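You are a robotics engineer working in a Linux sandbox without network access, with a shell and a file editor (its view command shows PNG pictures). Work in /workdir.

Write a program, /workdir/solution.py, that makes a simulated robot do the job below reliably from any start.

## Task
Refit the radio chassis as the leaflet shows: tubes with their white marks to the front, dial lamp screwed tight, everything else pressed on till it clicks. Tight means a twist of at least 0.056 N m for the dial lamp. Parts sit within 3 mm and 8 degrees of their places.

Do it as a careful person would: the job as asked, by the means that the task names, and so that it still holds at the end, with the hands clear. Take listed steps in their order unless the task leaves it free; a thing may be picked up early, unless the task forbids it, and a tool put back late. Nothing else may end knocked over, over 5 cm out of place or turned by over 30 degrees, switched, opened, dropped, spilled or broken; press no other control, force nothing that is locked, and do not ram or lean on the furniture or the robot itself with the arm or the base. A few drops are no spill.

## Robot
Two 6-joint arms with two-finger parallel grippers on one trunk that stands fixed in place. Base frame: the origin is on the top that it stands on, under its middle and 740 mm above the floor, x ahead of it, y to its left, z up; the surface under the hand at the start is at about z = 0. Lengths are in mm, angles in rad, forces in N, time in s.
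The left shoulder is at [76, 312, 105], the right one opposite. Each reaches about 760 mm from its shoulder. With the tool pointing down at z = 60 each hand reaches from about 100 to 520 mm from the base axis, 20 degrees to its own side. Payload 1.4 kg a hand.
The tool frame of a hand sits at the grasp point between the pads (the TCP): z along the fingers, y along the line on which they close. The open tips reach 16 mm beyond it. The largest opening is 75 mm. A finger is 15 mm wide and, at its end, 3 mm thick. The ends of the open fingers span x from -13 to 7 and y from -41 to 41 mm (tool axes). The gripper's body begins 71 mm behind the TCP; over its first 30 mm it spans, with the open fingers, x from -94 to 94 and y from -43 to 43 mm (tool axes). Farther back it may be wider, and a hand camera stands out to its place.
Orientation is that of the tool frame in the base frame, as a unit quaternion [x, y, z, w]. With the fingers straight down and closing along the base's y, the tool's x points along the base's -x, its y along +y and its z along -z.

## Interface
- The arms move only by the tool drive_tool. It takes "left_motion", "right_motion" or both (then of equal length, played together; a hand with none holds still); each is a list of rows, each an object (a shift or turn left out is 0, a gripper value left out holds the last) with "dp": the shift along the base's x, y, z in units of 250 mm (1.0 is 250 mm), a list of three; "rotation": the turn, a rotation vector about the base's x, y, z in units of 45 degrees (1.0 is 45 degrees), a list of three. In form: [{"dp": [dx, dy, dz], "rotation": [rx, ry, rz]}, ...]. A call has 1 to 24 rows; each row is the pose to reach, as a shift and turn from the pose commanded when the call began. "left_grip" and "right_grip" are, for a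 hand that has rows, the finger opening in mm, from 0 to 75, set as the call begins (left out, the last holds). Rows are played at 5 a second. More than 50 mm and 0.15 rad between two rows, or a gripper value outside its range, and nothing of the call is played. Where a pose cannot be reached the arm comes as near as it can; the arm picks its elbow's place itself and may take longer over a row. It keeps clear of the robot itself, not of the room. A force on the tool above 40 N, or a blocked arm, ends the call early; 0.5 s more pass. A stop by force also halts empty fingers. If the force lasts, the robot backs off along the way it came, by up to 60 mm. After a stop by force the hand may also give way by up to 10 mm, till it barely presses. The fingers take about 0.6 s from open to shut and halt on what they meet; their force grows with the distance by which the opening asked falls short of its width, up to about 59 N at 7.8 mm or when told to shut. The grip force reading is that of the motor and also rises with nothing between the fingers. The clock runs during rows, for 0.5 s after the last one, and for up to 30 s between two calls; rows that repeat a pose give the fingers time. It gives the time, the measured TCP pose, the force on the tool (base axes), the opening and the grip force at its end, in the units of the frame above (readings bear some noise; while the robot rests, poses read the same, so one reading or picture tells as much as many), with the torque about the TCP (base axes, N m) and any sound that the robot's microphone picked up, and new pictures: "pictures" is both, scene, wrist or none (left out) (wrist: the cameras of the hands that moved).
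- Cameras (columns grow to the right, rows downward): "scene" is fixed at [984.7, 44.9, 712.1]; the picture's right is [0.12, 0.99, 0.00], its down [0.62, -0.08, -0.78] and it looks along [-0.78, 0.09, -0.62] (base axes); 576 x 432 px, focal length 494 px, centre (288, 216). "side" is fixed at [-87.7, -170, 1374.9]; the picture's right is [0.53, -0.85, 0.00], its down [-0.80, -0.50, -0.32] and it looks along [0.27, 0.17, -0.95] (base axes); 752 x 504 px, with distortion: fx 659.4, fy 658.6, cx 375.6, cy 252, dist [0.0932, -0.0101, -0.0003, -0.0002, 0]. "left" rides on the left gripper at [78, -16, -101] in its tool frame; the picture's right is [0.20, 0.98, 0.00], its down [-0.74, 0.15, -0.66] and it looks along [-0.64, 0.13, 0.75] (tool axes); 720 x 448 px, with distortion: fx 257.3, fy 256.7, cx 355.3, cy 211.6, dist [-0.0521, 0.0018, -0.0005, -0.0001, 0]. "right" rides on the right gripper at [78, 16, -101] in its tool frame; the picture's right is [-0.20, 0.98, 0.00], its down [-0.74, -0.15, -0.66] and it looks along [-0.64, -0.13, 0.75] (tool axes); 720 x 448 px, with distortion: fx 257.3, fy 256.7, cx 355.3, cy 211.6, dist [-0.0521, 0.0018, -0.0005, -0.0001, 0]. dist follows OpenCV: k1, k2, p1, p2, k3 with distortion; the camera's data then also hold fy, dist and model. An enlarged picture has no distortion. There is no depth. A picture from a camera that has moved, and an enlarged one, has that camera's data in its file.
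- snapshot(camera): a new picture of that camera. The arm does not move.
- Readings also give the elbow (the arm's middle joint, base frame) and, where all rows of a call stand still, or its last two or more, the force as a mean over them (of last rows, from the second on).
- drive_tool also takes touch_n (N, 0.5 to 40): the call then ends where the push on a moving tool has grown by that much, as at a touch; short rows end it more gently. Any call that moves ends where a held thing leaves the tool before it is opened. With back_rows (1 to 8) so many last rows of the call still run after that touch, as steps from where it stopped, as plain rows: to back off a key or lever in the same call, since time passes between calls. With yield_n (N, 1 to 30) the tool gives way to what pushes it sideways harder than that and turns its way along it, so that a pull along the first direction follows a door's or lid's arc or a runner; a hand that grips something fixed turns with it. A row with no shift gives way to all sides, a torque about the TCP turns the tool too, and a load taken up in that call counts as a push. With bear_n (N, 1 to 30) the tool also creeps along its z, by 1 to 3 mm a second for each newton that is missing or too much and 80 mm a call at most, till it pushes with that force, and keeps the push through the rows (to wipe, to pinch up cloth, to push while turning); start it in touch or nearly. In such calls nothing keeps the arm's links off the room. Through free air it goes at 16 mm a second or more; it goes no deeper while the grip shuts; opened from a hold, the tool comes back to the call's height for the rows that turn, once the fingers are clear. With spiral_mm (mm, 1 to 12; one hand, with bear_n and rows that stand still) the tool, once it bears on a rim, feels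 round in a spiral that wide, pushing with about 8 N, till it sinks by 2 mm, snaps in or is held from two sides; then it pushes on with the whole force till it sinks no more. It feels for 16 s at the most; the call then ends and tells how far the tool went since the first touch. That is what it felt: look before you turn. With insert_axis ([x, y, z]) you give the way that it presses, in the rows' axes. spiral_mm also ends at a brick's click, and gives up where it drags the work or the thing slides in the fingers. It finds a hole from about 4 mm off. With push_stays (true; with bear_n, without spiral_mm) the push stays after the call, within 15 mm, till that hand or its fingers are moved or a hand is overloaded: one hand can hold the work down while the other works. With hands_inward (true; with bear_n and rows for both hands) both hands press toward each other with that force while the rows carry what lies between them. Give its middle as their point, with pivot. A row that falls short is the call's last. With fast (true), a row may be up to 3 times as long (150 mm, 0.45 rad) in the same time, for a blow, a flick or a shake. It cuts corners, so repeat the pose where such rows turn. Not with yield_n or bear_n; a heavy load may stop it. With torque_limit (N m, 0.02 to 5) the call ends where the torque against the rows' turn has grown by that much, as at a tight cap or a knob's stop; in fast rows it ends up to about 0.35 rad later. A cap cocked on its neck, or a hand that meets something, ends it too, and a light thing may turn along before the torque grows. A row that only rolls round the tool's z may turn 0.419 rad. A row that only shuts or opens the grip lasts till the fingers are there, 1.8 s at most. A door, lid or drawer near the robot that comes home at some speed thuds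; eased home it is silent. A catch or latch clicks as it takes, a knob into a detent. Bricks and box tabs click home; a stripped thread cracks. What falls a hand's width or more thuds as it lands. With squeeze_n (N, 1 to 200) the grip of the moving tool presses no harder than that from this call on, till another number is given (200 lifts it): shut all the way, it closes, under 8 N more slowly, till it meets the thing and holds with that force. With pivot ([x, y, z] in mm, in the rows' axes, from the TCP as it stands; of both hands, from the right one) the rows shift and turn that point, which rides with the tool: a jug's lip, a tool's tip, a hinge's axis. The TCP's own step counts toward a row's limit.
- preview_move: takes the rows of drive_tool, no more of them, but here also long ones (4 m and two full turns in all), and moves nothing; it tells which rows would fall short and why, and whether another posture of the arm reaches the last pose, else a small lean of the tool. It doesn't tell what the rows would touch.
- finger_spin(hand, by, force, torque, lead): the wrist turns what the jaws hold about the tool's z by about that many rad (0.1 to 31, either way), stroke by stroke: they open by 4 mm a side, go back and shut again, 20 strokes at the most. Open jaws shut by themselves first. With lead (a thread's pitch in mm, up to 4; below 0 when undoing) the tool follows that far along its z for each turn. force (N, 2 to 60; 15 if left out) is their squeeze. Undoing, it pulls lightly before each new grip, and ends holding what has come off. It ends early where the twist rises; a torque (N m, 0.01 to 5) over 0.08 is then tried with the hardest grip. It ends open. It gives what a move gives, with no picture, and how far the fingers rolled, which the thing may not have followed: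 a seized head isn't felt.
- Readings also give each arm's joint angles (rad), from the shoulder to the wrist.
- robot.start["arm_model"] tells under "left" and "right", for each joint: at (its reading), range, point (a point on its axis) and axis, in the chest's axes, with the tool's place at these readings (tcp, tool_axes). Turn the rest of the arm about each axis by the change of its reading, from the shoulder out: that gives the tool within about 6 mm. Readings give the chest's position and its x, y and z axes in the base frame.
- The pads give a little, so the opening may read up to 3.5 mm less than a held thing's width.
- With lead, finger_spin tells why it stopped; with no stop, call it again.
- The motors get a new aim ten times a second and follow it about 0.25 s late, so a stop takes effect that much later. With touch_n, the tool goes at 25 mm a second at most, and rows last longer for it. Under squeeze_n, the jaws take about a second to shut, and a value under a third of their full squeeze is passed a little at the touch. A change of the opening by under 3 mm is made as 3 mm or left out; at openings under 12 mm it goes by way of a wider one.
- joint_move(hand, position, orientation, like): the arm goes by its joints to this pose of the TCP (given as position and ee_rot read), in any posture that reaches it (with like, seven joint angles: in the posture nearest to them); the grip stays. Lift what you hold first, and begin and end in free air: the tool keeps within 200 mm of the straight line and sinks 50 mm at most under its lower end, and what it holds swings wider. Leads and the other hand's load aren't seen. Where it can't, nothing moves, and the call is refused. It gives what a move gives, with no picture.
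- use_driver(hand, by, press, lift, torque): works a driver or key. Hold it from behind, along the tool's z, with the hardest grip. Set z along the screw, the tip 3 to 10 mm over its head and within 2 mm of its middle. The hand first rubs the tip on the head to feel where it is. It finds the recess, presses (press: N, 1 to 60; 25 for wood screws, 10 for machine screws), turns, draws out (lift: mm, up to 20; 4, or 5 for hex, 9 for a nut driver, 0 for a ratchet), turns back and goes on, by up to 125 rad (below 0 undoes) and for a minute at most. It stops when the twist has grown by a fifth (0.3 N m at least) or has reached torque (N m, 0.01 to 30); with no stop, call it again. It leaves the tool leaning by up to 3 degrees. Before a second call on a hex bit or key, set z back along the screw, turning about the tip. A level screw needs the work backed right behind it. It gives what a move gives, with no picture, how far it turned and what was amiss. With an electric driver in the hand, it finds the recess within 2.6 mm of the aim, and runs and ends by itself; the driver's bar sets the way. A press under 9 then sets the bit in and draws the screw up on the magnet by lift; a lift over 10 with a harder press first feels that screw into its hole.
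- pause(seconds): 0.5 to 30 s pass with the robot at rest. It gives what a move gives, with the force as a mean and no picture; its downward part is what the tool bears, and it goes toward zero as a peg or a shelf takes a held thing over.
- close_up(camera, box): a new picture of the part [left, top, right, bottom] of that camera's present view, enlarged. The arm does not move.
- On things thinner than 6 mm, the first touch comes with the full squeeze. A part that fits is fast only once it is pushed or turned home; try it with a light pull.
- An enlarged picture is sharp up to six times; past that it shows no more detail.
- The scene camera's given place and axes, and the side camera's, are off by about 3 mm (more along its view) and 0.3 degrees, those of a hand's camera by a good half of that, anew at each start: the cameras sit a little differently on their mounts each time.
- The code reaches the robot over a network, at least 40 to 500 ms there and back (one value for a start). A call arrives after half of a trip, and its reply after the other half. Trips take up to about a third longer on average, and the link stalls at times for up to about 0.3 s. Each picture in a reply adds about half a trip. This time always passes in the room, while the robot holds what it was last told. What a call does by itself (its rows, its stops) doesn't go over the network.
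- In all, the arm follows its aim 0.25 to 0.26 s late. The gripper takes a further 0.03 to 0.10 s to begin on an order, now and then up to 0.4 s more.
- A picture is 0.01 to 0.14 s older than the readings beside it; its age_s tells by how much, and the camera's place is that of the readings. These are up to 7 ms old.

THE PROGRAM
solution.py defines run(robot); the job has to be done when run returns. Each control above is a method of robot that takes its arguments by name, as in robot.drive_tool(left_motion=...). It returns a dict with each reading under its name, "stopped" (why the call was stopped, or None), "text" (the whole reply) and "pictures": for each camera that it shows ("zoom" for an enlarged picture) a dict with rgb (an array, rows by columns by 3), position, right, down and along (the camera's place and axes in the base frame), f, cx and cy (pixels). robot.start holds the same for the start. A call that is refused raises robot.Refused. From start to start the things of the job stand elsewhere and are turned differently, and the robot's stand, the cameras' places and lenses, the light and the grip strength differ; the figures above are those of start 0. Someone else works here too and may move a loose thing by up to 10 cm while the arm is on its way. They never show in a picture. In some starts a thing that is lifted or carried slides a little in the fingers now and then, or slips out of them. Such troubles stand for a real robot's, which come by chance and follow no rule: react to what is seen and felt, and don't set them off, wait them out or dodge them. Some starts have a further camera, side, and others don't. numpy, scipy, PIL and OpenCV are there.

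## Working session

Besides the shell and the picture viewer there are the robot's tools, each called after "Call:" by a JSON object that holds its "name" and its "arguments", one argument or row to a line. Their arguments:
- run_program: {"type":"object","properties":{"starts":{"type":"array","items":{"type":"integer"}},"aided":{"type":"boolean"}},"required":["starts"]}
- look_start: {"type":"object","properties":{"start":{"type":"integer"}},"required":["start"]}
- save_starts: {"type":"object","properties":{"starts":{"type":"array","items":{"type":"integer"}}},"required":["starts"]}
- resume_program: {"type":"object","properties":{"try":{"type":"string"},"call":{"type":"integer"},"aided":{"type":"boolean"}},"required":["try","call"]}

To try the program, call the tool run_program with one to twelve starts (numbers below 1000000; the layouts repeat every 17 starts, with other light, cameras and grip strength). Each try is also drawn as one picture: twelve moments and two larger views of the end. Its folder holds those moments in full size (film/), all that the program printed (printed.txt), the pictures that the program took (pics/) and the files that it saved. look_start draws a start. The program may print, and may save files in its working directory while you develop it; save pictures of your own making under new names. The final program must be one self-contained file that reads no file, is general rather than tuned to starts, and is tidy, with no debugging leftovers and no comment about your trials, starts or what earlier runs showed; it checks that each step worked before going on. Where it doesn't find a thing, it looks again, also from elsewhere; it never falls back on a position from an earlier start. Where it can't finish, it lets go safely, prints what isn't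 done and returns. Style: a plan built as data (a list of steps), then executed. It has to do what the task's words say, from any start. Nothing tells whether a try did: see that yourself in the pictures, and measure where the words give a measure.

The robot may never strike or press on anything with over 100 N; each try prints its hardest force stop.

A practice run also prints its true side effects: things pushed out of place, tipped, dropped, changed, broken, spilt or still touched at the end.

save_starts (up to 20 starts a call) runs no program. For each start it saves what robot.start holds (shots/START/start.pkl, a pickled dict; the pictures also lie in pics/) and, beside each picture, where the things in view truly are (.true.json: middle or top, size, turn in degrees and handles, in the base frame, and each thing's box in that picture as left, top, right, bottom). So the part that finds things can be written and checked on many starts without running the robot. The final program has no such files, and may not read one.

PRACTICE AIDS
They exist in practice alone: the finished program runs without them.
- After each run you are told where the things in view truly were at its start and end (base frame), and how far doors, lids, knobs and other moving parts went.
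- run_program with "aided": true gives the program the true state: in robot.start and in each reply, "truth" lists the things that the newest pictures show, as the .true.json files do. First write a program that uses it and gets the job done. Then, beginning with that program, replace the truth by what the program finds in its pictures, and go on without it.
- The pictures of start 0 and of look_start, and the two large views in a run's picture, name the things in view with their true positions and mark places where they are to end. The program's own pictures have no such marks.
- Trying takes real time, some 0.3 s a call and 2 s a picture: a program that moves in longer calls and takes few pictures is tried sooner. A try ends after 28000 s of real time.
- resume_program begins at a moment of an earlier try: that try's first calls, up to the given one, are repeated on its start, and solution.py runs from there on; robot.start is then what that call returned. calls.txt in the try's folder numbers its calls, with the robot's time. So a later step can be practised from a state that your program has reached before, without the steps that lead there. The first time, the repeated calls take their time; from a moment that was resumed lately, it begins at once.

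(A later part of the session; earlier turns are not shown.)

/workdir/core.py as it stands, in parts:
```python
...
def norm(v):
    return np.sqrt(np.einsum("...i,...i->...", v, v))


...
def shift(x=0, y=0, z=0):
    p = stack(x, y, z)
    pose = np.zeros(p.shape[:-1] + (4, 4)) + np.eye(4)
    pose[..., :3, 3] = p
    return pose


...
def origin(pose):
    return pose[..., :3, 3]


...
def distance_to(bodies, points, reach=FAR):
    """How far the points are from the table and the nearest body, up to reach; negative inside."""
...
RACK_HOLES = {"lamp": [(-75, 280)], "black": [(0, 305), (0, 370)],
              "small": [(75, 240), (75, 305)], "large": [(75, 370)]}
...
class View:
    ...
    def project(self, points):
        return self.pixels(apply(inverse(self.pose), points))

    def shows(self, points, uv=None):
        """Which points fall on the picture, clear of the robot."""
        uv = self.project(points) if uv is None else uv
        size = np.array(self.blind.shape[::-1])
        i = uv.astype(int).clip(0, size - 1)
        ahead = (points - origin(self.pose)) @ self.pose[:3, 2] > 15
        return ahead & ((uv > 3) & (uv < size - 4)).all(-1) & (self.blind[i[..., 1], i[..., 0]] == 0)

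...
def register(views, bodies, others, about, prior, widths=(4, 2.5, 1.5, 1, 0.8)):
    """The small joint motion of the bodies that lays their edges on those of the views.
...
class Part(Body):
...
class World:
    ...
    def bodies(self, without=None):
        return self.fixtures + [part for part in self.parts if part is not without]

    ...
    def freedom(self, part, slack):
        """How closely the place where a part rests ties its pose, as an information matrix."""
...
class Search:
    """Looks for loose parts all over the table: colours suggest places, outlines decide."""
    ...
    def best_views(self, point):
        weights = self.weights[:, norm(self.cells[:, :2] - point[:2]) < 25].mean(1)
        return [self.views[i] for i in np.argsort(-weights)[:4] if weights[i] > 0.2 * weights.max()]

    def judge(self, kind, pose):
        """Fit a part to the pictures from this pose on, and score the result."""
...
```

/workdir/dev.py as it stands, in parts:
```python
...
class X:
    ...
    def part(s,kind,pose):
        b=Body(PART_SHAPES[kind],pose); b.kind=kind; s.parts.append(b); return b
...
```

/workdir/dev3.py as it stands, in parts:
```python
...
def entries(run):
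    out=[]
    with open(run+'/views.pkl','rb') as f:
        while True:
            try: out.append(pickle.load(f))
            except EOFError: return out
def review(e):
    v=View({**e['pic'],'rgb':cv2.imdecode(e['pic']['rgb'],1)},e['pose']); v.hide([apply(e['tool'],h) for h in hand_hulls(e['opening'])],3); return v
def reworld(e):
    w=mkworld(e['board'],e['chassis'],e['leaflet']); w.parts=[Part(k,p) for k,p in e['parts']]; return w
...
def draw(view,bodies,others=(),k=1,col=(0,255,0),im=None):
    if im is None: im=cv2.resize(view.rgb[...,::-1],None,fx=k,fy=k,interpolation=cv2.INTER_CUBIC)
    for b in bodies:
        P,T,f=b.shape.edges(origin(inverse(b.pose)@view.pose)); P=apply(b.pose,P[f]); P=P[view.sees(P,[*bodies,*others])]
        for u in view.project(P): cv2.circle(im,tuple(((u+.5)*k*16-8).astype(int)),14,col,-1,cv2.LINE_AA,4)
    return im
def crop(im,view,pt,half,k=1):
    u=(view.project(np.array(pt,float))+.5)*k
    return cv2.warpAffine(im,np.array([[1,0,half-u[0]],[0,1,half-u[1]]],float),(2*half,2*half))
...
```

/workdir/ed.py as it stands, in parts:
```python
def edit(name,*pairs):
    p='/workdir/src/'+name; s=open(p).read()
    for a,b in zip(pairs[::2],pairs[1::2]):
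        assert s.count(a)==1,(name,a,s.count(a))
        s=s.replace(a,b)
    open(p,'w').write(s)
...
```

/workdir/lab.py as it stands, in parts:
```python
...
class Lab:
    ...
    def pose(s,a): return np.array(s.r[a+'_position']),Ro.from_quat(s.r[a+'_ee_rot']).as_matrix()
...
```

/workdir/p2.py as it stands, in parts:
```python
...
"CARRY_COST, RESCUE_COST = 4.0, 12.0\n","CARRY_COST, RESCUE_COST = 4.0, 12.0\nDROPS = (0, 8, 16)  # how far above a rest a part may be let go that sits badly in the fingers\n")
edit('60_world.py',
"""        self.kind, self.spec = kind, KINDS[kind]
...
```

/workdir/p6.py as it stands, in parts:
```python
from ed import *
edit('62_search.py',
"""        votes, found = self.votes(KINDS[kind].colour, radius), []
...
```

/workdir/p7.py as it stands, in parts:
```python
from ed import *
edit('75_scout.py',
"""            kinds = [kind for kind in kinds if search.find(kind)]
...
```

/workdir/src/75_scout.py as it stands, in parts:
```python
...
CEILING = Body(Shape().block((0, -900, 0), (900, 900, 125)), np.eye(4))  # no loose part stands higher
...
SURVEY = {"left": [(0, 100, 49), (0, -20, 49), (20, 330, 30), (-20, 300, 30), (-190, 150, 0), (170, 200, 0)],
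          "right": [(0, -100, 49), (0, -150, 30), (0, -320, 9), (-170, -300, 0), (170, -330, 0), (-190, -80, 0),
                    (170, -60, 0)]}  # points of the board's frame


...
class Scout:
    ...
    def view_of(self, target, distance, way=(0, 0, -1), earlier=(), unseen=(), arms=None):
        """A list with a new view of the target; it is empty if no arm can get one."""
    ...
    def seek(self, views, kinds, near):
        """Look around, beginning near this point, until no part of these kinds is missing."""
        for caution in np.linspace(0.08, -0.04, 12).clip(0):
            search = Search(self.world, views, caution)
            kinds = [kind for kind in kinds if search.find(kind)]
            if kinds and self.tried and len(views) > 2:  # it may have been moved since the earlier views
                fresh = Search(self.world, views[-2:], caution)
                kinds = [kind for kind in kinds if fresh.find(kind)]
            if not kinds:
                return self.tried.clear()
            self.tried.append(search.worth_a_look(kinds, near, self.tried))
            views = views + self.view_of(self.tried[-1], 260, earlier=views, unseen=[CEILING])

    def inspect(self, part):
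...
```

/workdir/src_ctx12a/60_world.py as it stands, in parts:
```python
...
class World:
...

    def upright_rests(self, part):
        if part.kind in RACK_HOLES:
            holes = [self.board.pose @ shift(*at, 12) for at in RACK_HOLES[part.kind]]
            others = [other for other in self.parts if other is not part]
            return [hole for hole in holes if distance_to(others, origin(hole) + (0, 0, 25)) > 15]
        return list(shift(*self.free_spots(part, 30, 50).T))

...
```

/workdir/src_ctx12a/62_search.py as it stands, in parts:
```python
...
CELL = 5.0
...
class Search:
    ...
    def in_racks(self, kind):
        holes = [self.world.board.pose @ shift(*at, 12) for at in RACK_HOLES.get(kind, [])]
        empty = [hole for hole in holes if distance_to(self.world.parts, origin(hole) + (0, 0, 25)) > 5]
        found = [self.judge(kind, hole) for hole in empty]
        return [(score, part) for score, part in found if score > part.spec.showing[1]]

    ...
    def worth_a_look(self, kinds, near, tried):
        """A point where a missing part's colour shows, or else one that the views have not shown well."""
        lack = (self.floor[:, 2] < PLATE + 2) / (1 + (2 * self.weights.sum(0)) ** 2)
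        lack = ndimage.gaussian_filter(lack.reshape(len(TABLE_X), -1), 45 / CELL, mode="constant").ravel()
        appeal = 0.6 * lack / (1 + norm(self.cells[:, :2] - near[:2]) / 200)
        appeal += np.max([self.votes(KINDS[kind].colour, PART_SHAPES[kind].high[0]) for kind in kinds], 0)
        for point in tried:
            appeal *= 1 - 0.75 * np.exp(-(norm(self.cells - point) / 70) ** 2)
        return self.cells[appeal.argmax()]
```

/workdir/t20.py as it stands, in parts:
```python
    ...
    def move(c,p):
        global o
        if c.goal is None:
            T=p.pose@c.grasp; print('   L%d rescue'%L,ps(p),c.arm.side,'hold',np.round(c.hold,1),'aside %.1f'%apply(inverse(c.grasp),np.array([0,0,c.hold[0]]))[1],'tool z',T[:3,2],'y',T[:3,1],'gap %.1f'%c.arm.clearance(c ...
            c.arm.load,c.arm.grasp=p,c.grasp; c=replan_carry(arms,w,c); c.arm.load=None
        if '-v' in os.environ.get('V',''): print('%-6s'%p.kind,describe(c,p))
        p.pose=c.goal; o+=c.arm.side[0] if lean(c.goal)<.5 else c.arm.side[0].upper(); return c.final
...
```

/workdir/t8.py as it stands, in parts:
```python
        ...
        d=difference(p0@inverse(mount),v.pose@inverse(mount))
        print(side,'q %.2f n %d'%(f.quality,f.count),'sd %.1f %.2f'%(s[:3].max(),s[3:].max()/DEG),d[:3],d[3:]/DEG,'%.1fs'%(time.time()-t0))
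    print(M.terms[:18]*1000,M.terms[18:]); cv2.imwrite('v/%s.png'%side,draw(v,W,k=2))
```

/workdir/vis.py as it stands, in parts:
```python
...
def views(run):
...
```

```bash
cd /workdir; cat src/40_arm.py src/50_motion.py
```

```text
# ---------------------------------------------------------------- arm geometry

SIDES = {"left": 1, "right": -1}
FEET = {side: shift(60, 300 * sign, 105) for side, sign in SIDES.items()}
HAND_DOWN = np.diag([-1.0, 1, -1, 1])
FLANGE_TO_TCP = shift(44, 0, 166.25)
JOINT_LOW = np.array([-2.58, -1.536, -1.536, -3.107, -1.536, -2.059])
JOINT_HIGH = np.array([2.58, 2.059, 1.483, -0.035, 1.536, 2.059])
STRETCHED = -46 * DEG  # beyond this elbow angle the arm follows badly
INWARD = 94 * DEG  # beyond this swing the wrist meets the mast
STIFFNESS = np.array([80, 80, 80, 10, 10, 10.0])  # N m / rad
LINK_MASSES = np.array([1.2, 0.9, 0.45, 0.4, 0.6])  # kg, from the upper arm to the hand
FOREARM = np.array([(120, 0, 40), (185, 0, 50)])  # middles of balls that cover the forearm, and the wrist's motors
WRIST = np.array([(0, 0, 0), (0, 0, -37), (0, 0, -74), (35, 0, -72), (68, 0, -70)])
JOINT_LEVERS = np.array([500, 450, 400, 300, 230, 110])  # about how far the hand goes for each rad of a joint
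JOINT_AXES = [(2, 1), (1, 1), (1, 1), (1, 1), (0, -1), (2, -1)]  # column of each link frame, and sign


def link_frames(q):
    """The frames of the six links and of the tool, from the foot of the arm at shoulder height."""
    q = np.moveaxis(q, -1, 0)
    steps = [turn("z", q[0]), shift(x=20) @ turn("y", q[1]), shift(z=264) @ turn("y", q[2]),
             shift(245, 0, 60) @ turn("y", q[3]), shift(z=-74) @ turn("x", -q[4]), turn("z", -q[5]),
             HAND_DOWN @ FLANGE_TO_TCP]
    for i in range(1, 7):
        steps[i] = steps[i - 1] @ steps[i]
    return steps


def joint_axes(frames):
    return np.stack([sign * f[..., :3, column] for f, (column, sign) in zip(frames, JOINT_AXES)], -2)


def jacobian(q, point):
    """How a point that rides with the tool moves with each joint; the point is in the tool's frame."""
    frames = link_frames(q)
    at = origin(frames[6] @ shift(*np.moveaxis(point, -1, 0)))
    return np.cross(joint_axes(frames), at[..., None, :] - np.stack([origin(f) for f in frames[:6]], -2))


def solve_joints(tool):
    """The elbow-up joint angles for a tool pose; the elbow is straight where the arm is too short."""
    wrist = tool @ inverse(FLANGE_TO_TCP) @ HAND_DOWN
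    x, y, z = np.moveaxis(origin(wrist), -1, 0)
    swing = np.arctan2(y, x)
    wrist = turn("z", -swing) @ wrist
    tilt, pitch = np.arcsin(wrist[..., 1, 2].clip(-1, 1)), np.arctan2(wrist[..., 0, 2], wrist[..., 2, 2])
    roll = -heading(turn("x", tilt) @ turn("y", -pitch) @ wrist)
    out, up, forearm = np.hypot(x, y) - 20 + 74 * np.sin(pitch), z + 74 * np.cos(pitch), np.hypot(245, 60)
    cosine = (out ** 2 + up ** 2 - 264 ** 2 - forearm ** 2) / (2 * 264 * forearm)
    bend = np.arccos(cosine.clip(-1, 1))
    shoulder = np.arctan2(out, up) - np.arctan2(forearm * np.sin(bend), 264 + forearm * np.cos(bend))
    elbow = bend - np.arctan2(245, 60)
    return stack(swing, shoulder, elbow, pitch - shoulder - elbow, tilt, roll)


def joint_room(q):
    return np.minimum(q - JOINT_LOW, JOINT_HIGH - q).min(-1)


def gravity_torques(q):
    frames = link_frames(q)
    joints, axes = np.stack([origin(f) for f in frames[:6]], -2), joint_axes(frames)
    middles = np.stack([joints[..., 1:3, :].mean(-2), joints[..., 2:4, :].mean(-2), joints[..., 3:5, :].mean(-2),
                        joints[..., 4, :], joints[..., 4, :] + 70 * frames[6][..., :3, 2]], -2)
    borne = np.triu(np.ones((6, 5)), -1) * LINK_MASSES * 9.81e-3
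    moment = borne @ middles - borne.sum(1)[:, None] * joints
    return moment[..., 0] * axes[..., 1] - moment[..., 1] * axes[..., 0]


class ArmModel:
    """Where the tool and its camera truly are for given motor readings, learnt from pictures.

    The terms: joint offsets, bending under load, backlash, the arm's foot, the camera's mount.
    """

    USUAL = np.r_[np.zeros(6), 0.0005, 0.0007, 0.0007, 0.005, 0.009, 0.006,
                  0.0025, 0.0015, 0.0015, 0.001, 0.001, 0.0013, np.zeros(12)]
    SPREAD = np.r_[np.full(6, 0.03), 0.0003, 0.0005, 0.0007, 0.002, 0.004, 0.004, np.full(6, 0.001),
                   10, 10, 6, np.full(3, 0.02), np.full(3, 1.7), np.full(3, 0.003)]

    def __init__(self, side, mount):
        self.side, self.foot, self.mount = side, FEET[side], mount
        self.forget()

    def forget(self):
        self.terms, self.covariance, self.fixes = self.USUAL.copy(), np.diag(self.SPREAD ** 2), []

    def base(self, terms):
        return self.foot @ motion(terms[..., 18:24], np.zeros(3))

    @staticmethod
    def joint_errors(q, strain, terms):
        load = gravity_torques(q) + strain
        return terms[..., :6] + terms[..., 6:12] * load + terms[..., 12:18] * np.tanh(load / 0.1)

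    def tool(self, q, strain=0, terms=None):
        terms = self.terms if terms is None else terms
        return self.base(terms) @ link_frames(q + self.joint_errors(q, strain, terms))[6]

    def camera_mount(self, terms=None):
        return self.mount @ motion((self.terms if terms is None else terms)[..., 24:], np.zeros(3))

    def joints(self, tool, strain=0):
        """The readings at which the tool truly has this pose, and their room to the joint limits."""
        true = solve_joints(inverse(self.base(self.terms)) @ tool)
        q = true - self.joint_errors(true, strain, self.terms)
        swing = q[..., 0] * SIDES[self.side]
        return q, np.min([joint_room(q), joint_room(true), q[..., 2] - STRETCHED, INWARD + swing], 0)

    def linearised(self, q, strain):
        """The camera poses at these readings and how they change with each term."""
        terms = (self.terms + np.vstack([0 * self.SPREAD, 0.01 * np.diag(self.SPREAD)]))[:, None]
        cameras = self.tool(q, strain, terms) @ self.camera_mount(terms)
        return cameras[0], np.moveaxis(difference(cameras[0], cameras[1:]), 0, -1) * 100 / self.SPREAD

    def noise(self, camera):
        """The covariance of what the model cannot explain of a camera pose."""
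        lever = np.eye(6)
        lever[:3, 3:] = np.cross(np.eye(3), origin(camera) - origin(camera @ inverse(self.mount))).T
        return lever @ np.diag([0.5 ** 2] * 3 + [0.002 ** 2] * 3) @ lever.T

    def uncertainty(self, q, strain):
        cameras, slopes = self.linearised(q[None], strain[None])
        return slopes[0] @ self.covariance @ slopes[0].T + self.noise(cameras[0])

    def learn(self, q, strain, camera, information):
        weight = np.linalg.inv(np.linalg.inv(information + certainty(*[50] * 3, *[0.3] * 3)) + self.noise(camera))
        self.fixes.append((q, strain, camera, weight))
        q, strain, seen, weight = (np.array(column) for column in zip(*self.fixes))
        for round_ in range(3):
            cameras, slopes = self.linearised(q, strain)
            miss = difference(cameras, seen)
            trust = 1 / (1 + np.einsum("ni,nij,nj->n", miss, weight, miss) / 25)
            trust[-1] = trust[-1] if round_ else 1.0
            weighted = np.swapaxes(slopes, 1, 2) @ (weight * trust[:, None, None])
            self.covariance = np.linalg.inv((weighted @ slopes).sum(0) + certainty(*self.SPREAD))
            self.terms = self.terms + self.covariance @ (
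                (weighted @ miss[..., None]).sum(0)[:, 0] + (self.USUAL - self.terms) / self.SPREAD ** 2)


# ---------------------------------------------------------------- hand geometry (tool frame)

# Cuts through a finger: z, least x, inner and outer y beyond the half opening.
FINGER = np.array([(16, -5, 0, 3), (-7, -25, 0, 7.5), (-27, -43, 1, 14), (-47, -70, 2, 26), (-63, -97, 2, 28)])
FINGER_EDGE = 7.0


def box_points(low, high, step):
    points = stack(*grid(*[np.linspace(a, b, 2 + int((b - a) / step)) for a, b in zip(low, high)]))
    return points[(np.isclose(points, low) | np.isclose(points, high)).any(-1)]


@lru_cache(16)
def finger_points(opening):
    points = []
    for z in (16, 12, 7, 1, -7, -17, -27, -37, -47, -55, -63):
        back, inner, outer = (np.interp(-z, -FINGER[:, 0], column) for column in FINGER.T[1:])
        x, y, sign = grid(np.linspace(back, FINGER_EDGE, 2 + int((FINGER_EDGE - back) / (9 - z / 4))),
                          (inner, outer), (-1, 1))
        points.append(stack(x, sign * (opening / 2 + y), z))
    return np.vstack(points)


def palm_points(side):
    y = -16 * SIDES[side]
    return np.vstack([box_points((-97, -43, -87), (5, 43, -64), 16),
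                      box_points((-73, -28, -190), (-17, 28, -95), 30),
                      box_points((-17, y - 8, -126), (66, y + 8, -108), 20),
                      box_points((64, y - 19, -125), (102, y + 19, -87), 20)])


@lru_cache(None)
def guarded_points(side):
    """The hand as the robot keeps it clear of its own body: wide open, and solid between the fingers."""
    fingers = [(x, share * (37.5 + outer), z) for z, back, _, outer in FINGER
               for x in (back, FINGER_EDGE) for share in (-1, -0.5, 0, 0.5, 1)]
    return np.vstack([fingers, palm_points(side)])


def self_clearance(side, q):
    """The safe share of the way that is left before the robot stops the hand short of its body or upper arm."""
    frames, points = link_frames(q), guarded_points(side)
    hand = apply(FEET[side] @ frames[6], points)
    body = robot_shape(SIDES[side]).distance(hand.reshape(-1, 3), 40).reshape(hand.shape[:-1])
    x, y, z = np.moveaxis(apply(inverse(frames[1]) @ frames[6], points), -1, 0)
    return 0.6 * np.minimum(body - 10, norm(stack(x, y, np.minimum(z, 0))) - 27).min(-1)


def hand_hulls(opening):
    """Convex pieces that cover what the hand's own camera sees of the hand."""
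    fingers = [np.array([(x, sign * (opening / 2 + y), z + 1) for z, back, inner, outer in FINGER
                         for x in (back, FINGER_EDGE + 1) for y in (inner, outer)]) for sign in (1, -1)]
    half = max(45, opening / 2 + 28)
    return fingers + [stack(*grid((-97, 7), (-half, half), (-62, -88))),
                      stack(*grid((-75, -12), (-32, 32), (-80, -170)))]
# ---------------------------------------------------------------- moving an arm

FAST, BRISK, SLOW = 1.0, 0.4, 0.12  # shares of the longest row
ROW_SHIFT, ROW_TURN = 40.0, 0.115
MOST_LAG = 118.0  # an arm that is held back farther from its aim counts as blocked

# By how much each joint must aim ahead, backwards and forwards, to move against its friction.
LEAD = np.array([(-0.38, -1.1, -1.17, -0.75, -0.62, -0.5), (0.38, 0.92, 0.68, 0.78, 0.62, 0.5)]) * DEG


class Setback(Exception):
    """A move did not go as planned; the step starts again from what is seen."""


class Link:
    """The robot, its latest readings and what it has heard."""

    def __init__(self, robot):
        self.robot, self.readings, self.sounds = robot, robot.start, ""

    @property
    def clicked(self):
        """Whether something has snapped in and not come out again."""
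        return self.sounds.rfind("snap") > self.sounds.rfind("pop")

    def call(self, control, **arguments):
        try:
            reply = getattr(self.robot, control)(**arguments)
        except self.robot.Refused as refusal:
            raise Setback(f"{control} was refused: {refusal}") from refusal
        self.readings = {**self.readings, **reply}
        self.sounds += str(reply.get("heard", ""))
        return reply


def deflection(q, point, force):
    """How far beyond q the soft joints must aim to press with this force at a point of the tool's frame."""
    return jacobian(q, point) @ np.asarray(force, float) / (1000 * STIFFNESS)


def lag(q, aim):
    return norm(origin(link_frames(aim)[6]) - origin(link_frames(q)[6]))


def leading(q, way):
    """The aim at which the joints come to q when they move this way."""
    return q + LEAD.mean(0) + way * (LEAD[1] - LEAD[0]) / 2


def backed_off(tool, distance):
    """The tool moved as steeply upward as it can without sweeping its fingers sideways."""
    across = tool[..., :3, 1]
    return frame(origin(tool) + distance * unit((0, 0, 1) - across * across[..., 2:]), tool[..., :3, :3])


class Arm:
    def __init__(self, link, side):
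        self.link, self.side = link, side
        self.aim, self.rest = self.q, np.array([0.95 * SIDES[side], -0.45, 0.1, -0.25, 0, 0])
        camera = camera_pose(link.readings["pictures"][side])
        self.model = ArmModel(side, inverse(FEET[side] @ link_frames(self.q)[6]) @ camera)
        self.trim = np.eye(4)  # what the last picture showed to be left of the model's error
        self.palm = palm_points(side)
        self.robot = Body(robot_shape(SIDES[side]), np.eye(4))
        self.load, self.grasp = None, None  # the held part, and the tool's pose in its frame
        self.first_grasp = None  # that pose as it was when the part was taken or last slid

    def read(self, name):
        return np.array(self.link.readings[f"{self.side}_{name}"], float)

    @property
    def q(self):
        q = self.read("joint angles")[[0, 1, 3, 4, 5, 6]] - np.array([0, 0, 1, 1, 1, 0]) * np.pi / 2
        return q * (-1, 1, 1, 1, -1, -1) if self.side == "left" else q

    @property
    def opening(self):
        return float(self.read("grip_width"))

    @property
    def empty(self):
        return self.opening < 3.5

    @property
    def parked(self):
        return np.abs(self.q - self.rest).max() < 0.1

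    @property
    def strain(self):
        return STIFFNESS * (self.q - self.aim)

    @property
    def tool(self):
        return self.trim @ self.model.tool(self.q, self.strain)

    @property
    def tip(self):
        """The lower end of the held part, in the tool's frame."""
        return origin(inverse(self.grasp))

    def solve(self, tool):
        return self.model.joints(inverse(self.trim) @ tool)

    def joints(self, tool):
        return self.model.joints(inverse(self.trim) @ tool, self.strain)[0]

    def clearance(self, q, bodies, opening, grasp=None, enough=17):
        """How far the hand, the forearm and the load stay from the bodies, beyond what each needs."""
        tools, links = self.trim @ self.model.tool(q), link_frames(q)
        pieces = [(apply(tools, finger_points(opening)), 0), (apply(tools, self.palm), 5)]
        if grasp is not None:
            pieces.append((apply(tools @ inverse(grasp), self.load.shape.skin(12)), 0))
        spine = np.concatenate([apply(links[2], FOREARM), apply(links[3], WRIST)], -2)
        pieces.append((apply(self.model.base(self.model.terms), spine), 42))
        gaps = [distance_to([*bodies, self.robot], points, need + enough).min(-1) - need for points, need in pieces]
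        return np.min([*gaps, self_clearance(self.side, q)], 0)

    def commanded(self, q):
        return self.model.foot @ link_frames(q)[6]

    def play(self, aims, grip=None, **options):
        """Send joint aims as rows of the tool's pose."""
        aims = np.clip(aims, JOINT_LOW + 0.012, JOINT_HIGH - 0.012)
        while len(aims):
            batch, aims = np.split(self.split(np.vstack([self.aim, aims])), [24])
            steps = difference(self.commanded(self.aim), self.commanded(batch))
            arguments = {f"{self.side}_motion": [
                {"dp": (step[:3] / 250).tolist(), "rotation": (step[3:] / (45 * DEG)).tolist()} for step in steps]}
            if grip is not None:
                arguments[f"{self.side}_grip"] = float(grip)
            reply = self.link.call("drive_tool", **arguments, **options)
            self.aim = batch[-1]
            if self.load:
                self.load.pose = self.tool @ inverse(self.grasp)
            if reply["stopped"] or "out of reach" in reply["text"]:
                self.aim = leading(self.q, 0)
                self.resync()
                if reply["stopped"] or lag(self.q, batch[-1]) > 20:
                    raise Setback(reply["stopped"] or "a pose was out of reach")

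    def split(self, aims):
        """The aims after the first, with more put in wherever a row would be too long."""
        tools = self.commanded(aims)
        steps = difference(tools[:-1], tools[1:])
        counts = np.ceil(np.maximum(norm(steps[:, :3]) / 47, norm(steps[:, 3:]) / 0.14) + 1e-6).astype(int)
        return np.vstack([np.linspace(a, b, n + 1)[1:] for a, b, n in zip(aims, aims[1:], counts)])

    def paced(self, path, pace):
        """Points of a dense joint path, one for each row, starting and ending gently."""
        tools = self.commanded(path)
        steps = difference(tools[:-1], tools[1:])
        cost = np.maximum(norm(steps[:, :3]) / ROW_SHIFT, norm(steps[:, 3:]) / ROW_TURN) / pace
        done = np.r_[0, np.cumsum(cost + 1e-9)]
        rows = np.arange(np.ceil(done[-1] + 0.5 + (pace > SLOW)))
        ramp = np.minimum(np.minimum((rows + 1) / 2, (len(rows) - rows) / 3), 1)
        marks = np.cumsum(ramp) / ramp.sum() * done[-1]
        return stack(*[np.interp(marks, done, column) for column in path.T])

    def follow(self, legs, pace, **options):
        """Move along dense joint paths, aiming ahead of them by what friction takes."""
        rows = np.vstack([self.paced(leg, pace) for leg in legs])
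        way = np.clip(np.diff(np.vstack([legs[0][:1], rows]), axis=0) / (0.03 * DEG), -1, 1)
        aims = leading(rows, way)
        self.play(np.vstack([aims, aims[-1]]), **options)

    def line(self, *tools, pace=BRISK):
        shares = np.linspace(0, 1, 20)
        self.follow([self.joints(blend(a, b, shares)) for a, b in zip((self.tool, *tools), tools)], pace)

    def rise(self, height):
        self.line(shift(z=height) @ self.tool if self.load else backed_off(self.tool, height))

    def resync(self):
        """Set the commanded pose to the aim outright; rows only shift it, so what they fell short by stays in it."""
        pose = self.commanded(self.aim)
        with suppress(Setback):
            self.link.call("joint_move", hand=self.side, position=origin(pose).tolist(),
                           orientation=Rotation.from_matrix(pose[:3, :3]).as_quat().tolist(),
                           like=self.read("joint angles").tolist())

    def grip(self, opening, rows=1, **options):
        self.play(np.array([self.aim] * rows), grip=opening, **options)

    def align(self, point, target, tolerance, tries=6):
        """Bring a point of the tool's frame over the target with the joints that have the least friction."""
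        for attempt in range(tries + 1):
            miss = (target - apply(self.tool, point))[:2]
            if norm(miss) < tolerance or attempt == tries:
                return norm(miss)
            levers = jacobian(self.q, point)[:, :2] * np.array([1, 0, 0, 1, 1, 0])[:, None]
            change = np.linalg.lstsq(levers.T, miss, rcond=None)[0]
            change *= np.abs(change) * norm(levers) > 0.2
            self.play(np.array([leading(self.q + change, np.sign(change))] * 2))

    def sink(self, point, height):
        """Lower a point of the tool's frame to this height with the shoulder alone."""
        way = np.array([0, 1, 0, 0, 0, 0])
        change = way * (height - apply(self.tool, point)[2]) / jacobian(self.q, point)[1, 2]
        self.ease(leading(self.q + change, way))

    def press(self, tool, force):
        """Aim for this pose and bear down on the held part's lower end with this force."""
        q = self.joints(tool)
        beyond = deflection(q, self.tip, (0, 0, -force))
        self.ease(leading(q + beyond * min(1, MOST_LAG / lag(self.q, q + beyond)), 0))

    def relax(self):
        self.ease(leading(self.q, 0))

    def ease(self, aim):
        self.play(np.vstack([np.linspace(self.aim, aim, 4)[1:], aim, aim]))
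```

```bash
cd /workdir; for r in runs/029_* runs/031_*; do s=${r##*start}; n=$(awk '/plan /{exit} /look [lr] /{c++} END{print c}' $r/log.txt); m=$(awk '/plan /{exit} /recal/{delete a; k=$1} /MISSING/{if($1==k) a[$4]=$5} END{for(x in a) printf "%s:%s ",x,a[x]}' $r/log.txt); echo "L$((s%17)) $s looks $n  $m"; done | sort -V
```

```text
L0 2006 looks 13  
L0 3009 looks 14  knob:1 
L1 2007 looks 11  
L1 3010 looks 11  
L3 2009 looks 11  
L3 3012 looks 11  
L4 2010 looks 14  shield:1 
L5 2011 looks 11  
L5 3014 looks 11  
L7 2013 looks 14  shield:1 
L7 3016 looks 23  shield:1 lamp:1 cover:1 
L8 3017 looks 20  knob:1 cover:1 
L9 2015 looks 14  shield:1 
L9 3018 looks 13  
L10 2016 looks 14  
L10 3019 looks 14  
L11 2017 looks 13  
L11 3020 looks 13  
L12 2018 looks 14  
L13 3022 looks 14  shield:1 
L14 2020 looks 14  
L16 2022 looks 11  
L16 3025 looks 11  
```

```bash
cd /workdir; sed -n 1,90p runs/031_start3016/log.txt | grep -v "fit " | cut -c1-170 | awk '/plan /{exit} {print}'
```

```text
   6   22   look l q0.70 n576 ch q0.74 n334 [0.2 0.4 1.1] [ 1.8 -2.5 -0.6]
   8   25   look l q0.73 n616 ch q0.72 n532 [-2.8 -1.8  1. ] [ 0.1 -0.7 -0.3]
   8   25 recal [ 0.4 -0.2  0. ] [ 0.   0.  -0.1] chassis in board [11.8  0.1  0. ] [0. 0. 0.]
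  10   29   look l q0.76 n694 ch q0.73 n303 [-2.1 -0.8  1.4] [ 0.2  0.1 -0.1]
  12   31   look l q0.71 n583 ch q0.71 n214 [ 0.2 -1.3 -1.4] [ 0.2 -0.2 -0.1]
  14   35   look l q0.72 n543 ch q0.76 n268 [ 1.4  0.4 -0.8] [-0.2  0.1 -0. ]
  14   35 recal [ 0. -0.  0.] [0.  0.  0.1] chassis in board [11.8  0.1  0. ] [ 0.  0. -0.]
  17   43   look r q0.70 n525 ch q0.68 n420 [-3.7 -0.1  2.8] [ 1.2 -1.7 -0.7]
  19   47   look r q0.73 n444 ch q0.73 n352 [1.6 1.1 1.3] [-0.4 -0.4  0.5]
  19   47 recal [-0.2  0.   0. ] [ 0.   0.  -0.1] chassis in board [12.   0.1  0. ] [0. 0. 0.]
  21   52   look r q0.73 n406 ch q0.70 n223 [-1.2 -0.9 -1.1] [ 0.9  0.4 -0.1]
  23   55   look r q0.75 n305 ch q0.77 n184 [-1.5 -1.6  0.1] [-0.4 -0.   0.2]
  25   60   look r q0.71 n703 ch q0.71 n310 [ 0.7 -0.5  2. ] [ 0.2  0.2 -0.1]
  28   68   look r q0.73 n469 ch q0.71 n381 [-0.8  0.8  0.8] [ 0.  -0.2  0.2]
  28   68 recal [0. 0. 0.] [0. 0. 0.] chassis in board [12.  0.  0.] [0. 0. 0.]
  28   68   found cover@[ 344. -209.   27.] lean 89 T[ 1. -1. -0.] z27 tilt 90 yaw 203.0 3s
  28   68   MISSING cover 1 3s
  28   68   found shield@[ 450. -301.   28.] lean 90 T[3. 1. 1.] z29 tilt 91 yaw 140.0 4s
  28   68   MISSING shield 1 4s
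  28   68   found large@[428. 401.  67.] lean 0 T[-5. -0. -0.] z67 tilt 0 yaw -1.0 0s
  28   68   found small@[426. 336.  54.] lean 0 T[-3. -0. -1.] z53 tilt 0 yaw 19.0 0s
  28   68   found small@[425. 271.  54.] lean 0 T[-3. -0. -1.] z53 tilt 0 yaw -16.0 0s
  28   68   found black@[353. 403.  44.] lean 0 T[-4. -0. -0.] z44 tilt 0 yaw -26.0 0s
  28   68   found black@[351. 338.  44.] lean 0 T[-3. -0.  0.] z44 tilt 0 yaw 9.0 0s
  28   68   MISSING lamp 1 2s
  28   68   found knob@[ 196. -263.   16.] lean 22 T[ 3. -2. -0.] z16 tilt 29 yaw 79.0 1s
  28   68   found knob@[ 345. -308.   19.] lean 0 T[ 4. -1. -0.] z19 tilt 0 yaw 191.0 1s
  28   68   found knob@[ 258. -329.   19.] lean 0 T[ 3. -2. -0.] z19 tilt 0 yaw -1.0 1s
  30   89   look r q0.66 n193 ch q0.66 n101 [-0.3 -0.2 -0.2] [ 0.1  0.1 -0.1]
  30   89   found cover@[ 198. -396.   24.] lean 81 T[ 4. -1. -0.] z24 tilt 79 yaw -48.0 1s
  30   89   found shield@[ 382. -380.   29.] lean 89 T[ 3. -0. -1.] z28 tilt 89 yaw 92.0 3s
  30   89   MISSING lamp 1 2s
  30   89   MISSING lamp 1 1s
  34  108   look l q0.76 n710 ch q0.74 n488 [-0.8 -1.   1.3] [0. 0. 0.]
  34  108   MISSING lamp 1 3s
  34  108   MISSING lamp 1 1s
  37  121   look r q0.75 n563 ch q0.71 n413 [ 0.4 -0.3 -0.7] [ 0.1 -0.  -0.1]
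  37  121   MISSING lamp 1 3s
  37  121   MISSING lamp 1 1s
  41  138   look l q0.76 n597 ch q0.74 n458 [ 0.6 -0.3  0.2] [-0.  -0.1 -0.1]
  41  138   MISSING lamp 1 5s
  41  138   MISSING lamp 1 1s
  44  154   look l q0.81 n50 ch q0.72 n6 [ 0.2  0.9 -0.1] [-0.   0.   0.1]
  44  154   MISSING lamp 1 5s
  44  154   MISSING lamp 1 0s
  49  174   look r q0.66 n604 ch q0.59 n371 [-0.6  0.2  2.1] [-0.4 -0.1  0.2]
  49  174   MISSING lamp 1 5s
  49  174   MISSING lamp 1 1s
  51  183   look r q0.76 n392 ch q0.73 n287 [-0.1  0.9 -0.2] [ 0.2 -0.  -0. ]
  51  183   MISSING lamp 1 5s
  51  183   MISSING lamp 1 1s
  56  206   look l q0.71 n715 ch q0.67 n527 [ 0.8 -0.5 -0.1] [ 0.  -0.2 -0.1]
  56  206   MISSING lamp 1 5s
  56  206   MISSING lamp 1 1s
  56  206   MISSING lamp 1 5s
  56  206   MISSING lamp 1 1s
  60  232   look r q0.74 n661 ch q0.71 n488 [ 0.6 -0.8  0.7] [ 0.   0.2 -0.1]
  60  232   MISSING lamp 1 5s
  60  232   MISSING lamp 1 1s
  62  243   look r q0.65 n693 ch q0.63 n583 [-0.1  0.2  0.3] [0.1 0.1 0.1]
  62  243   MISSING lamp 1 5s
  62  243   MISSING lamp 1 1s
  64  253   look r q0.75 n77 ch q0.70 n48 [ 0.2 -0.3 -0. ] [0.3 0.5 0.3]
  66  257   look r q0.80 n72 ch q0.00 n0 [ 0.1 -0.8 -0.6] [-0.1 -0.7 -0.5]
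  66  257   again True [1.13, 1.13, 0.81, 0.0, 0.0, 0.86] cover@[ 198. -396.   24.] lean 79 turned 1 T[ 4. -1. -0.] z24 tilt 79 yaw -48.0
```

```bash
cd /workdir; grep -n "lamp" runs/031_start3016/log.txt | grep -v "MISSING\|fit lamp" | head -8 | cut -c1-200;  grep -n "MISSING lamp" runs/031_start3016/log.txt | tail -5; cat t47.py
```

```text
89:  92  306   found lamp@[276. 315.  33.] lean 0 T[-3. -2.  0.] z33 tilt 0 yaw -1.0 0s
90:  92  306   plan lamp@[276. 315.  33.] lean 0  left  h25 pitch   10 -> SEAT [345. 118.  55.] lean 0 cost 0.6  q [  2.  -8.  39. -28.  12.  92.] | [-32.  16.   3. -26.   7.  28.] 0.1s
93:  97  319   again True [0.79, 0.0, 0.6, 0.0, 0.0] lamp@[275. 315.  33.] lean 0 turned 0 T[-3. -1.  0.] z33 tilt 0 yaw -1.0
94:  97  319   plan lamp@[275. 315.  33.] lean 0 insp left  h25 pitch   10 -> SEAT [345. 118.  55.] lean 0 cost 0.5  q [  2.  -8.  39. -28.  12.  92.] | [-32.  16.   3. -26.   7.  28.] 0.1s
59:  60  232   MISSING lamp 1 1s
61:  62  243   MISSING lamp 1 5s
62:  62  243   MISSING lamp 1 1s
85:  86  289   MISSING lamp 1 0s
87:  89  296   MISSING lamp 1 1s
"scores of all candidates, true or false"
from dev4 import *
from dev3 import survey_world
import sys
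def data(run):
    if run.startswith('012'): V,w=survey_world(int(run.split('start')[1]))
    else:
        E=entries('runs/'+run); n=next(i for i,e in enumerate(E) if e['parts']); w=reworld(E[n]); w.parts=[]; V=[review(e) for e in E[:n]]
    return V,w
if __name__=='__main__':
  for run in sys.argv[1:]:
    V,w=data(run); T=layout_truth(int(run.split('start')[1])%17); ch=next(t for t in T if 'chassis' in t['name'])
    off=np.r_[np.array(ch['centre'][:2])-origin(w.chassis.pose)[:2],0]; s=Search(w,V); out=[]
    old=Search.around
    def around(self,kind,cells):
        sc,p=old(self,kind,cells); rec(sc,p,'t'); return sc,p
    def rec(sc,p,tag):
        if not sc: return
        t=min((t for t in T if p.kind in t['name']),key=lambda t:norm(np.array(t['centre'])-off-p.middle)); d=norm(np.array(t['centre'])-off-p.middle)
        l=lean(p.pose)/DEG; bad=d>7 or min(abs(l-t['tilt']),abs(180-l-t['tilt']) if t['tilt']>45 else 999)>20
        out.append('%s%s %.2f%s'%(p.kind[:3],'R'*(tag=='r'),sc,'!(d%.0f l%.0f/%d)'%(d,l,t['tilt']) if bad else ''))
    Search.around=around; oldr=Search.in_racks
    def racks(self,k):
        r=oldr(self,k); [rec(*x,'r') for x in r]; return r
    Search.in_racks=racks
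    miss={k:s.find(k) for k in KINDS}
    Search.around=old; Search.in_racks=oldr
    print(run[-7:],' '.join(out),'MISS',{k:v for k,v in miss.items() if v},flush=True)
```

```bash
cd /workdir; cat > t107.py <<'E'
from dev4 import *
E=entries('runs/031_start3016')
n=next(i for i,e in enumerate(E) if e['parts']); 
w=reworld(E[n+2]); 
hole=w.board.pose@shift(-75,280,12); P0=origin(hole)+(0,0,20); print(P0, [t['centre'] for t in E[2]['truth'] if 'lamp' in t['name']])
ims=[]
for i,e in enumerate(E):
    if e['n']>98: break
    v=review(e)
    if v.shows(P0[None])[0] and norm(origin(v.pose)-P0)<560:
        s=Search(w,[v]); sc,p=s.judge('lamp',hole)
        s2=Search(w,[review(x) for x in E[:i+1]]); sc2,p2=s2.judge('lamp',hole)
        print(e['n'],'d %.0f'%norm(origin(v.pose)-P0),'alone %.2f all %.2f'%(sc,sc2),(p.middle-P0).round(1))
        im=draw(v,[Part('lamp',hole)],w.bodies(),4); a=crop(im,v,P0,110,4); cv2.putText(a,str(e['n']),(5,20),0,.7,(0,255,255),2); 
        b=crop(cv2.resize(v.rgb[...,::-1],None,fx=4,fy=4,interpolation=cv2.INTER_CUBIC),v,P0,110,4); ims.append(np.vstack([a,b]))
cv2.imwrite('v/a.png',np.hstack(ims[:7]))
E
python3 t107.py
```

```text
[275.5 314.9  32. ] [[273.0, 315.0, 33.0]]
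12 d 280 alone 0.72 all 0.00 [-0.2  0.3  0.5]
25 d 482 alone 0.82 all 0.00 [0.8 1.3 0.5]
92 d 308 alone 0.80 all 0.83 [0.4 0.4 0.5]
95 d 210 alone 0.93 all 0.92 [ 0.3 -0.6  0.5]
97 d 213 alone 0.62 all 0.86 [0.2 0.6 0.5]
```

```bash
cd /workdir; cat > t108.py <<'E'
from dev4 import *
E=entries('runs/031_start3016')
n=next(i for i,e in enumerate(E) if e['parts']); 
w=reworld(E[n]); 
hole=w.board.pose@shift(-75,280,12); P0=origin(hole)+(0,0,20)
V=[review(x) for x in E[:n+8]]
s=Search(w,V); ims=[]
bv=s.best_views(P0)
for v in bv:
    i=s.views.index(v); p=Part('lamp',hole)
    f=register([v],[p],w.bodies()+w.robot,p.middle,w.freedom(p,4),(4,2.5,1.5,1))
    print(E[i]['n'],'d %.0f'%norm(origin(v.pose)-P0),'q %.2f n %d'%(f.quality,f.count),origin(f.move@hole)-origin(hole), v.project(P0[None]))
    im=draw(v,[p],w.bodies(),4); a=crop(im,v,P0,130,4); cv2.putText(a,str(E[i]['n']),(5,20),0,.7,(0,255,255),2); 
    b=crop(cv2.resize(v.rgb[...,::-1],None,fx=4,fy=4,interpolation=cv2.INTER_CUBIC),v,P0,130,4); ims.append(np.vstack([a,b]))
f=register(bv,[p],w.bodies()+w.robot,p.middle,w.freedom(p,4),(4,2.5,1.5,1)); print(f.quality,f.count, s.judge('lamp',hole)[0])
cv2.imwrite('v/a.png',np.hstack(ims[:7]))
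E
python3 t108.py
```

```text
12 d 280 q 0.81 n 6 [-0.2  0.3 -0. ] [[389.4 162.5]]
10 d 317 q 0.84 n 16 [ 4.6  1.1 -0. ] [[425.4 180.6]]
0.40000177462895375 16 0
```

View /workdir/v/a.png

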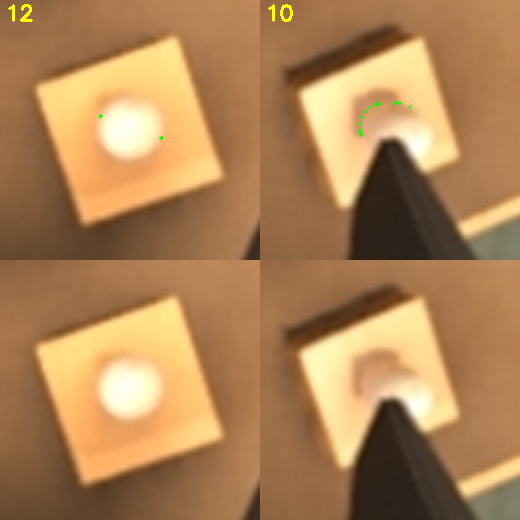

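```bash
cd /workdir; cp -r src src_ctx13a; cat ed.py; python3 - <<'E'
from ed import *
edit('60_world.py','''    def upright_rests(self, part):
        if part.kind in RACK_HOLES:
            holes = [self.board.pose @ shift(*at, 12) for at in RACK_HOLES[part.kind]]
            others = [other for other in self.parts if other is not part]
            return [hole for hole in holes if distance_to(others, origin(hole) + (0, 0, 25)) > 15]
''','''    def empty_holes(self, kind, room=5, without=None):
        """The poses that a part of this kind would have in the free holes of its rack."""
        holes = [self.board.pose @ shift(*at, 12) for at in RACK_HOLES.get(kind, [])]
        others = [part for part in self.parts if part is not without]
        return [hole for hole in holes if distance_to(others, origin(hole) + (0, 0, 25)) > room]

    def upright_rests(self, part):
        if part.kind in RACK_HOLES:
            return self.empty_holes(part.kind, 15, part)
''')
edit('62_search.py','''        holes = [self.world.board.pose @ shift(*at, 12) for at in RACK_HOLES.get(kind, [])]
        empty = [hole for hole in holes if distance_to(self.world.parts, origin(hole) + (0, 0, 25)) > 5]
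        found = [self.judge(kind, hole) for hole in empty]
''','''        found = [self.judge(kind, hole) for hole in self.world.empty_holes(kind)]
''','''        """A point where a missing part's colour shows, or else one that the views have not shown well."""
''','''        """A point where a missing part's colour shows or its rack is, or one that the views have not shown well."""
''','''        for point in tried:
''','''        for hole in (hole for kind in set(kinds) - self.world.dropped for hole in self.world.empty_holes(kind)):
            appeal += 0.6 * (norm(self.cells[:, :2] - origin(hole)[:2]) < CELL)
        for point in tried:
''')
edit('75_scout.py','''          "right": [(0, -100, 49), (0, -150, 30), (0, -320, 9), (-170, -300, 0), (170, -330, 0), (-190, -80, 0),
                    (170, -60, 0)]}  # points of the board's frame
''','''          "right": [(0, -100, 49), (0, -150, 30), (0, -320, 9), (-170, -300, 0), (-150, -430, 0), (170, -330, 0),
                    (-190, -80, 0), (170, -60, 0)]}  # points of the board's frame
''','''        for caution in np.linspace(0.08, -0.04, 12).clip(0):
            search = Search(self.world, views, caution)
''','''        search = None
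        for caution in np.linspace(0.08, -0.04, 12).clip(0):
            if search:
                self.tried.append(search.worth_a_look(kinds, near, self.tried))
                views = views + self.view_of(self.tried[-1], 260, earlier=views, unseen=[CEILING])
            search = Search(self.world, views, caution)
''','''                return self.tried.clear()
            self.tried.append(search.worth_a_look(kinds, near, self.tried))
            views = views + self.view_of(self.tried[-1], 260, earlier=views, unseen=[CEILING])
''','''                return self.tried.clear()
''')
E
python3 build.py; awk 'length>120' src/*.py; grep -n "def seek" -A18 src/75_scout.py
```

```text
def edit(name,*pairs):
    p='/workdir/src/'+name; s=open(p).read()
    for a,b in zip(pairs[::2],pairs[1::2]):
        assert s.count(a)==1,(name,a,s.count(a))
        s=s.replace(a,b)
    open(p,'w').write(s)
def redo(name,start,end,new):
    "replace from the text start up to (not including) the text end"
    p='/workdir/src/'+name; s=open(p).read(); assert s.count(start)==1,(start,s.count(start))
    i=s.index(start); j=s.index(end,i+1) if end else len(s)
    open(p,'w').write(s[:i]+new+s[j:])
83:    def seek(self, views, kinds, near):
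84-        """Look around, beginning near this point, until no part of these kinds is missing."""
85-        search = None
86-        for caution in np.linspace(0.08, -0.04, 12).clip(0):
87-            if search:
88-                self.tried.append(search.worth_a_look(kinds, near, self.tried))
89-                views = views + self.view_of(self.tried[-1], 260, earlier=views, unseen=[CEILING])
90-            search = Search(self.world, views, caution)
91-            kinds = [kind for kind in kinds if search.find(kind)]
92-            if kinds and self.tried and len(views) > 2:  # it may have been moved since the earlier views
93-                fresh = Search(self.world, views[-2:], caution)
94-                kinds = [kind for kind in kinds if fresh.find(kind)]
95-            if not kinds:
96-                return self.tried.clear()
97-
98-    def inspect(self, part):
99-        """Look at a loose part from close by, and at whether its neighbours are still where they were."""
100-        if lean(part.pose) > 60 * DEG:
101-            bearings = heading(part.pose @ turn("y", -90 * DEG)) + np.array([0, 180]) * DEG
```

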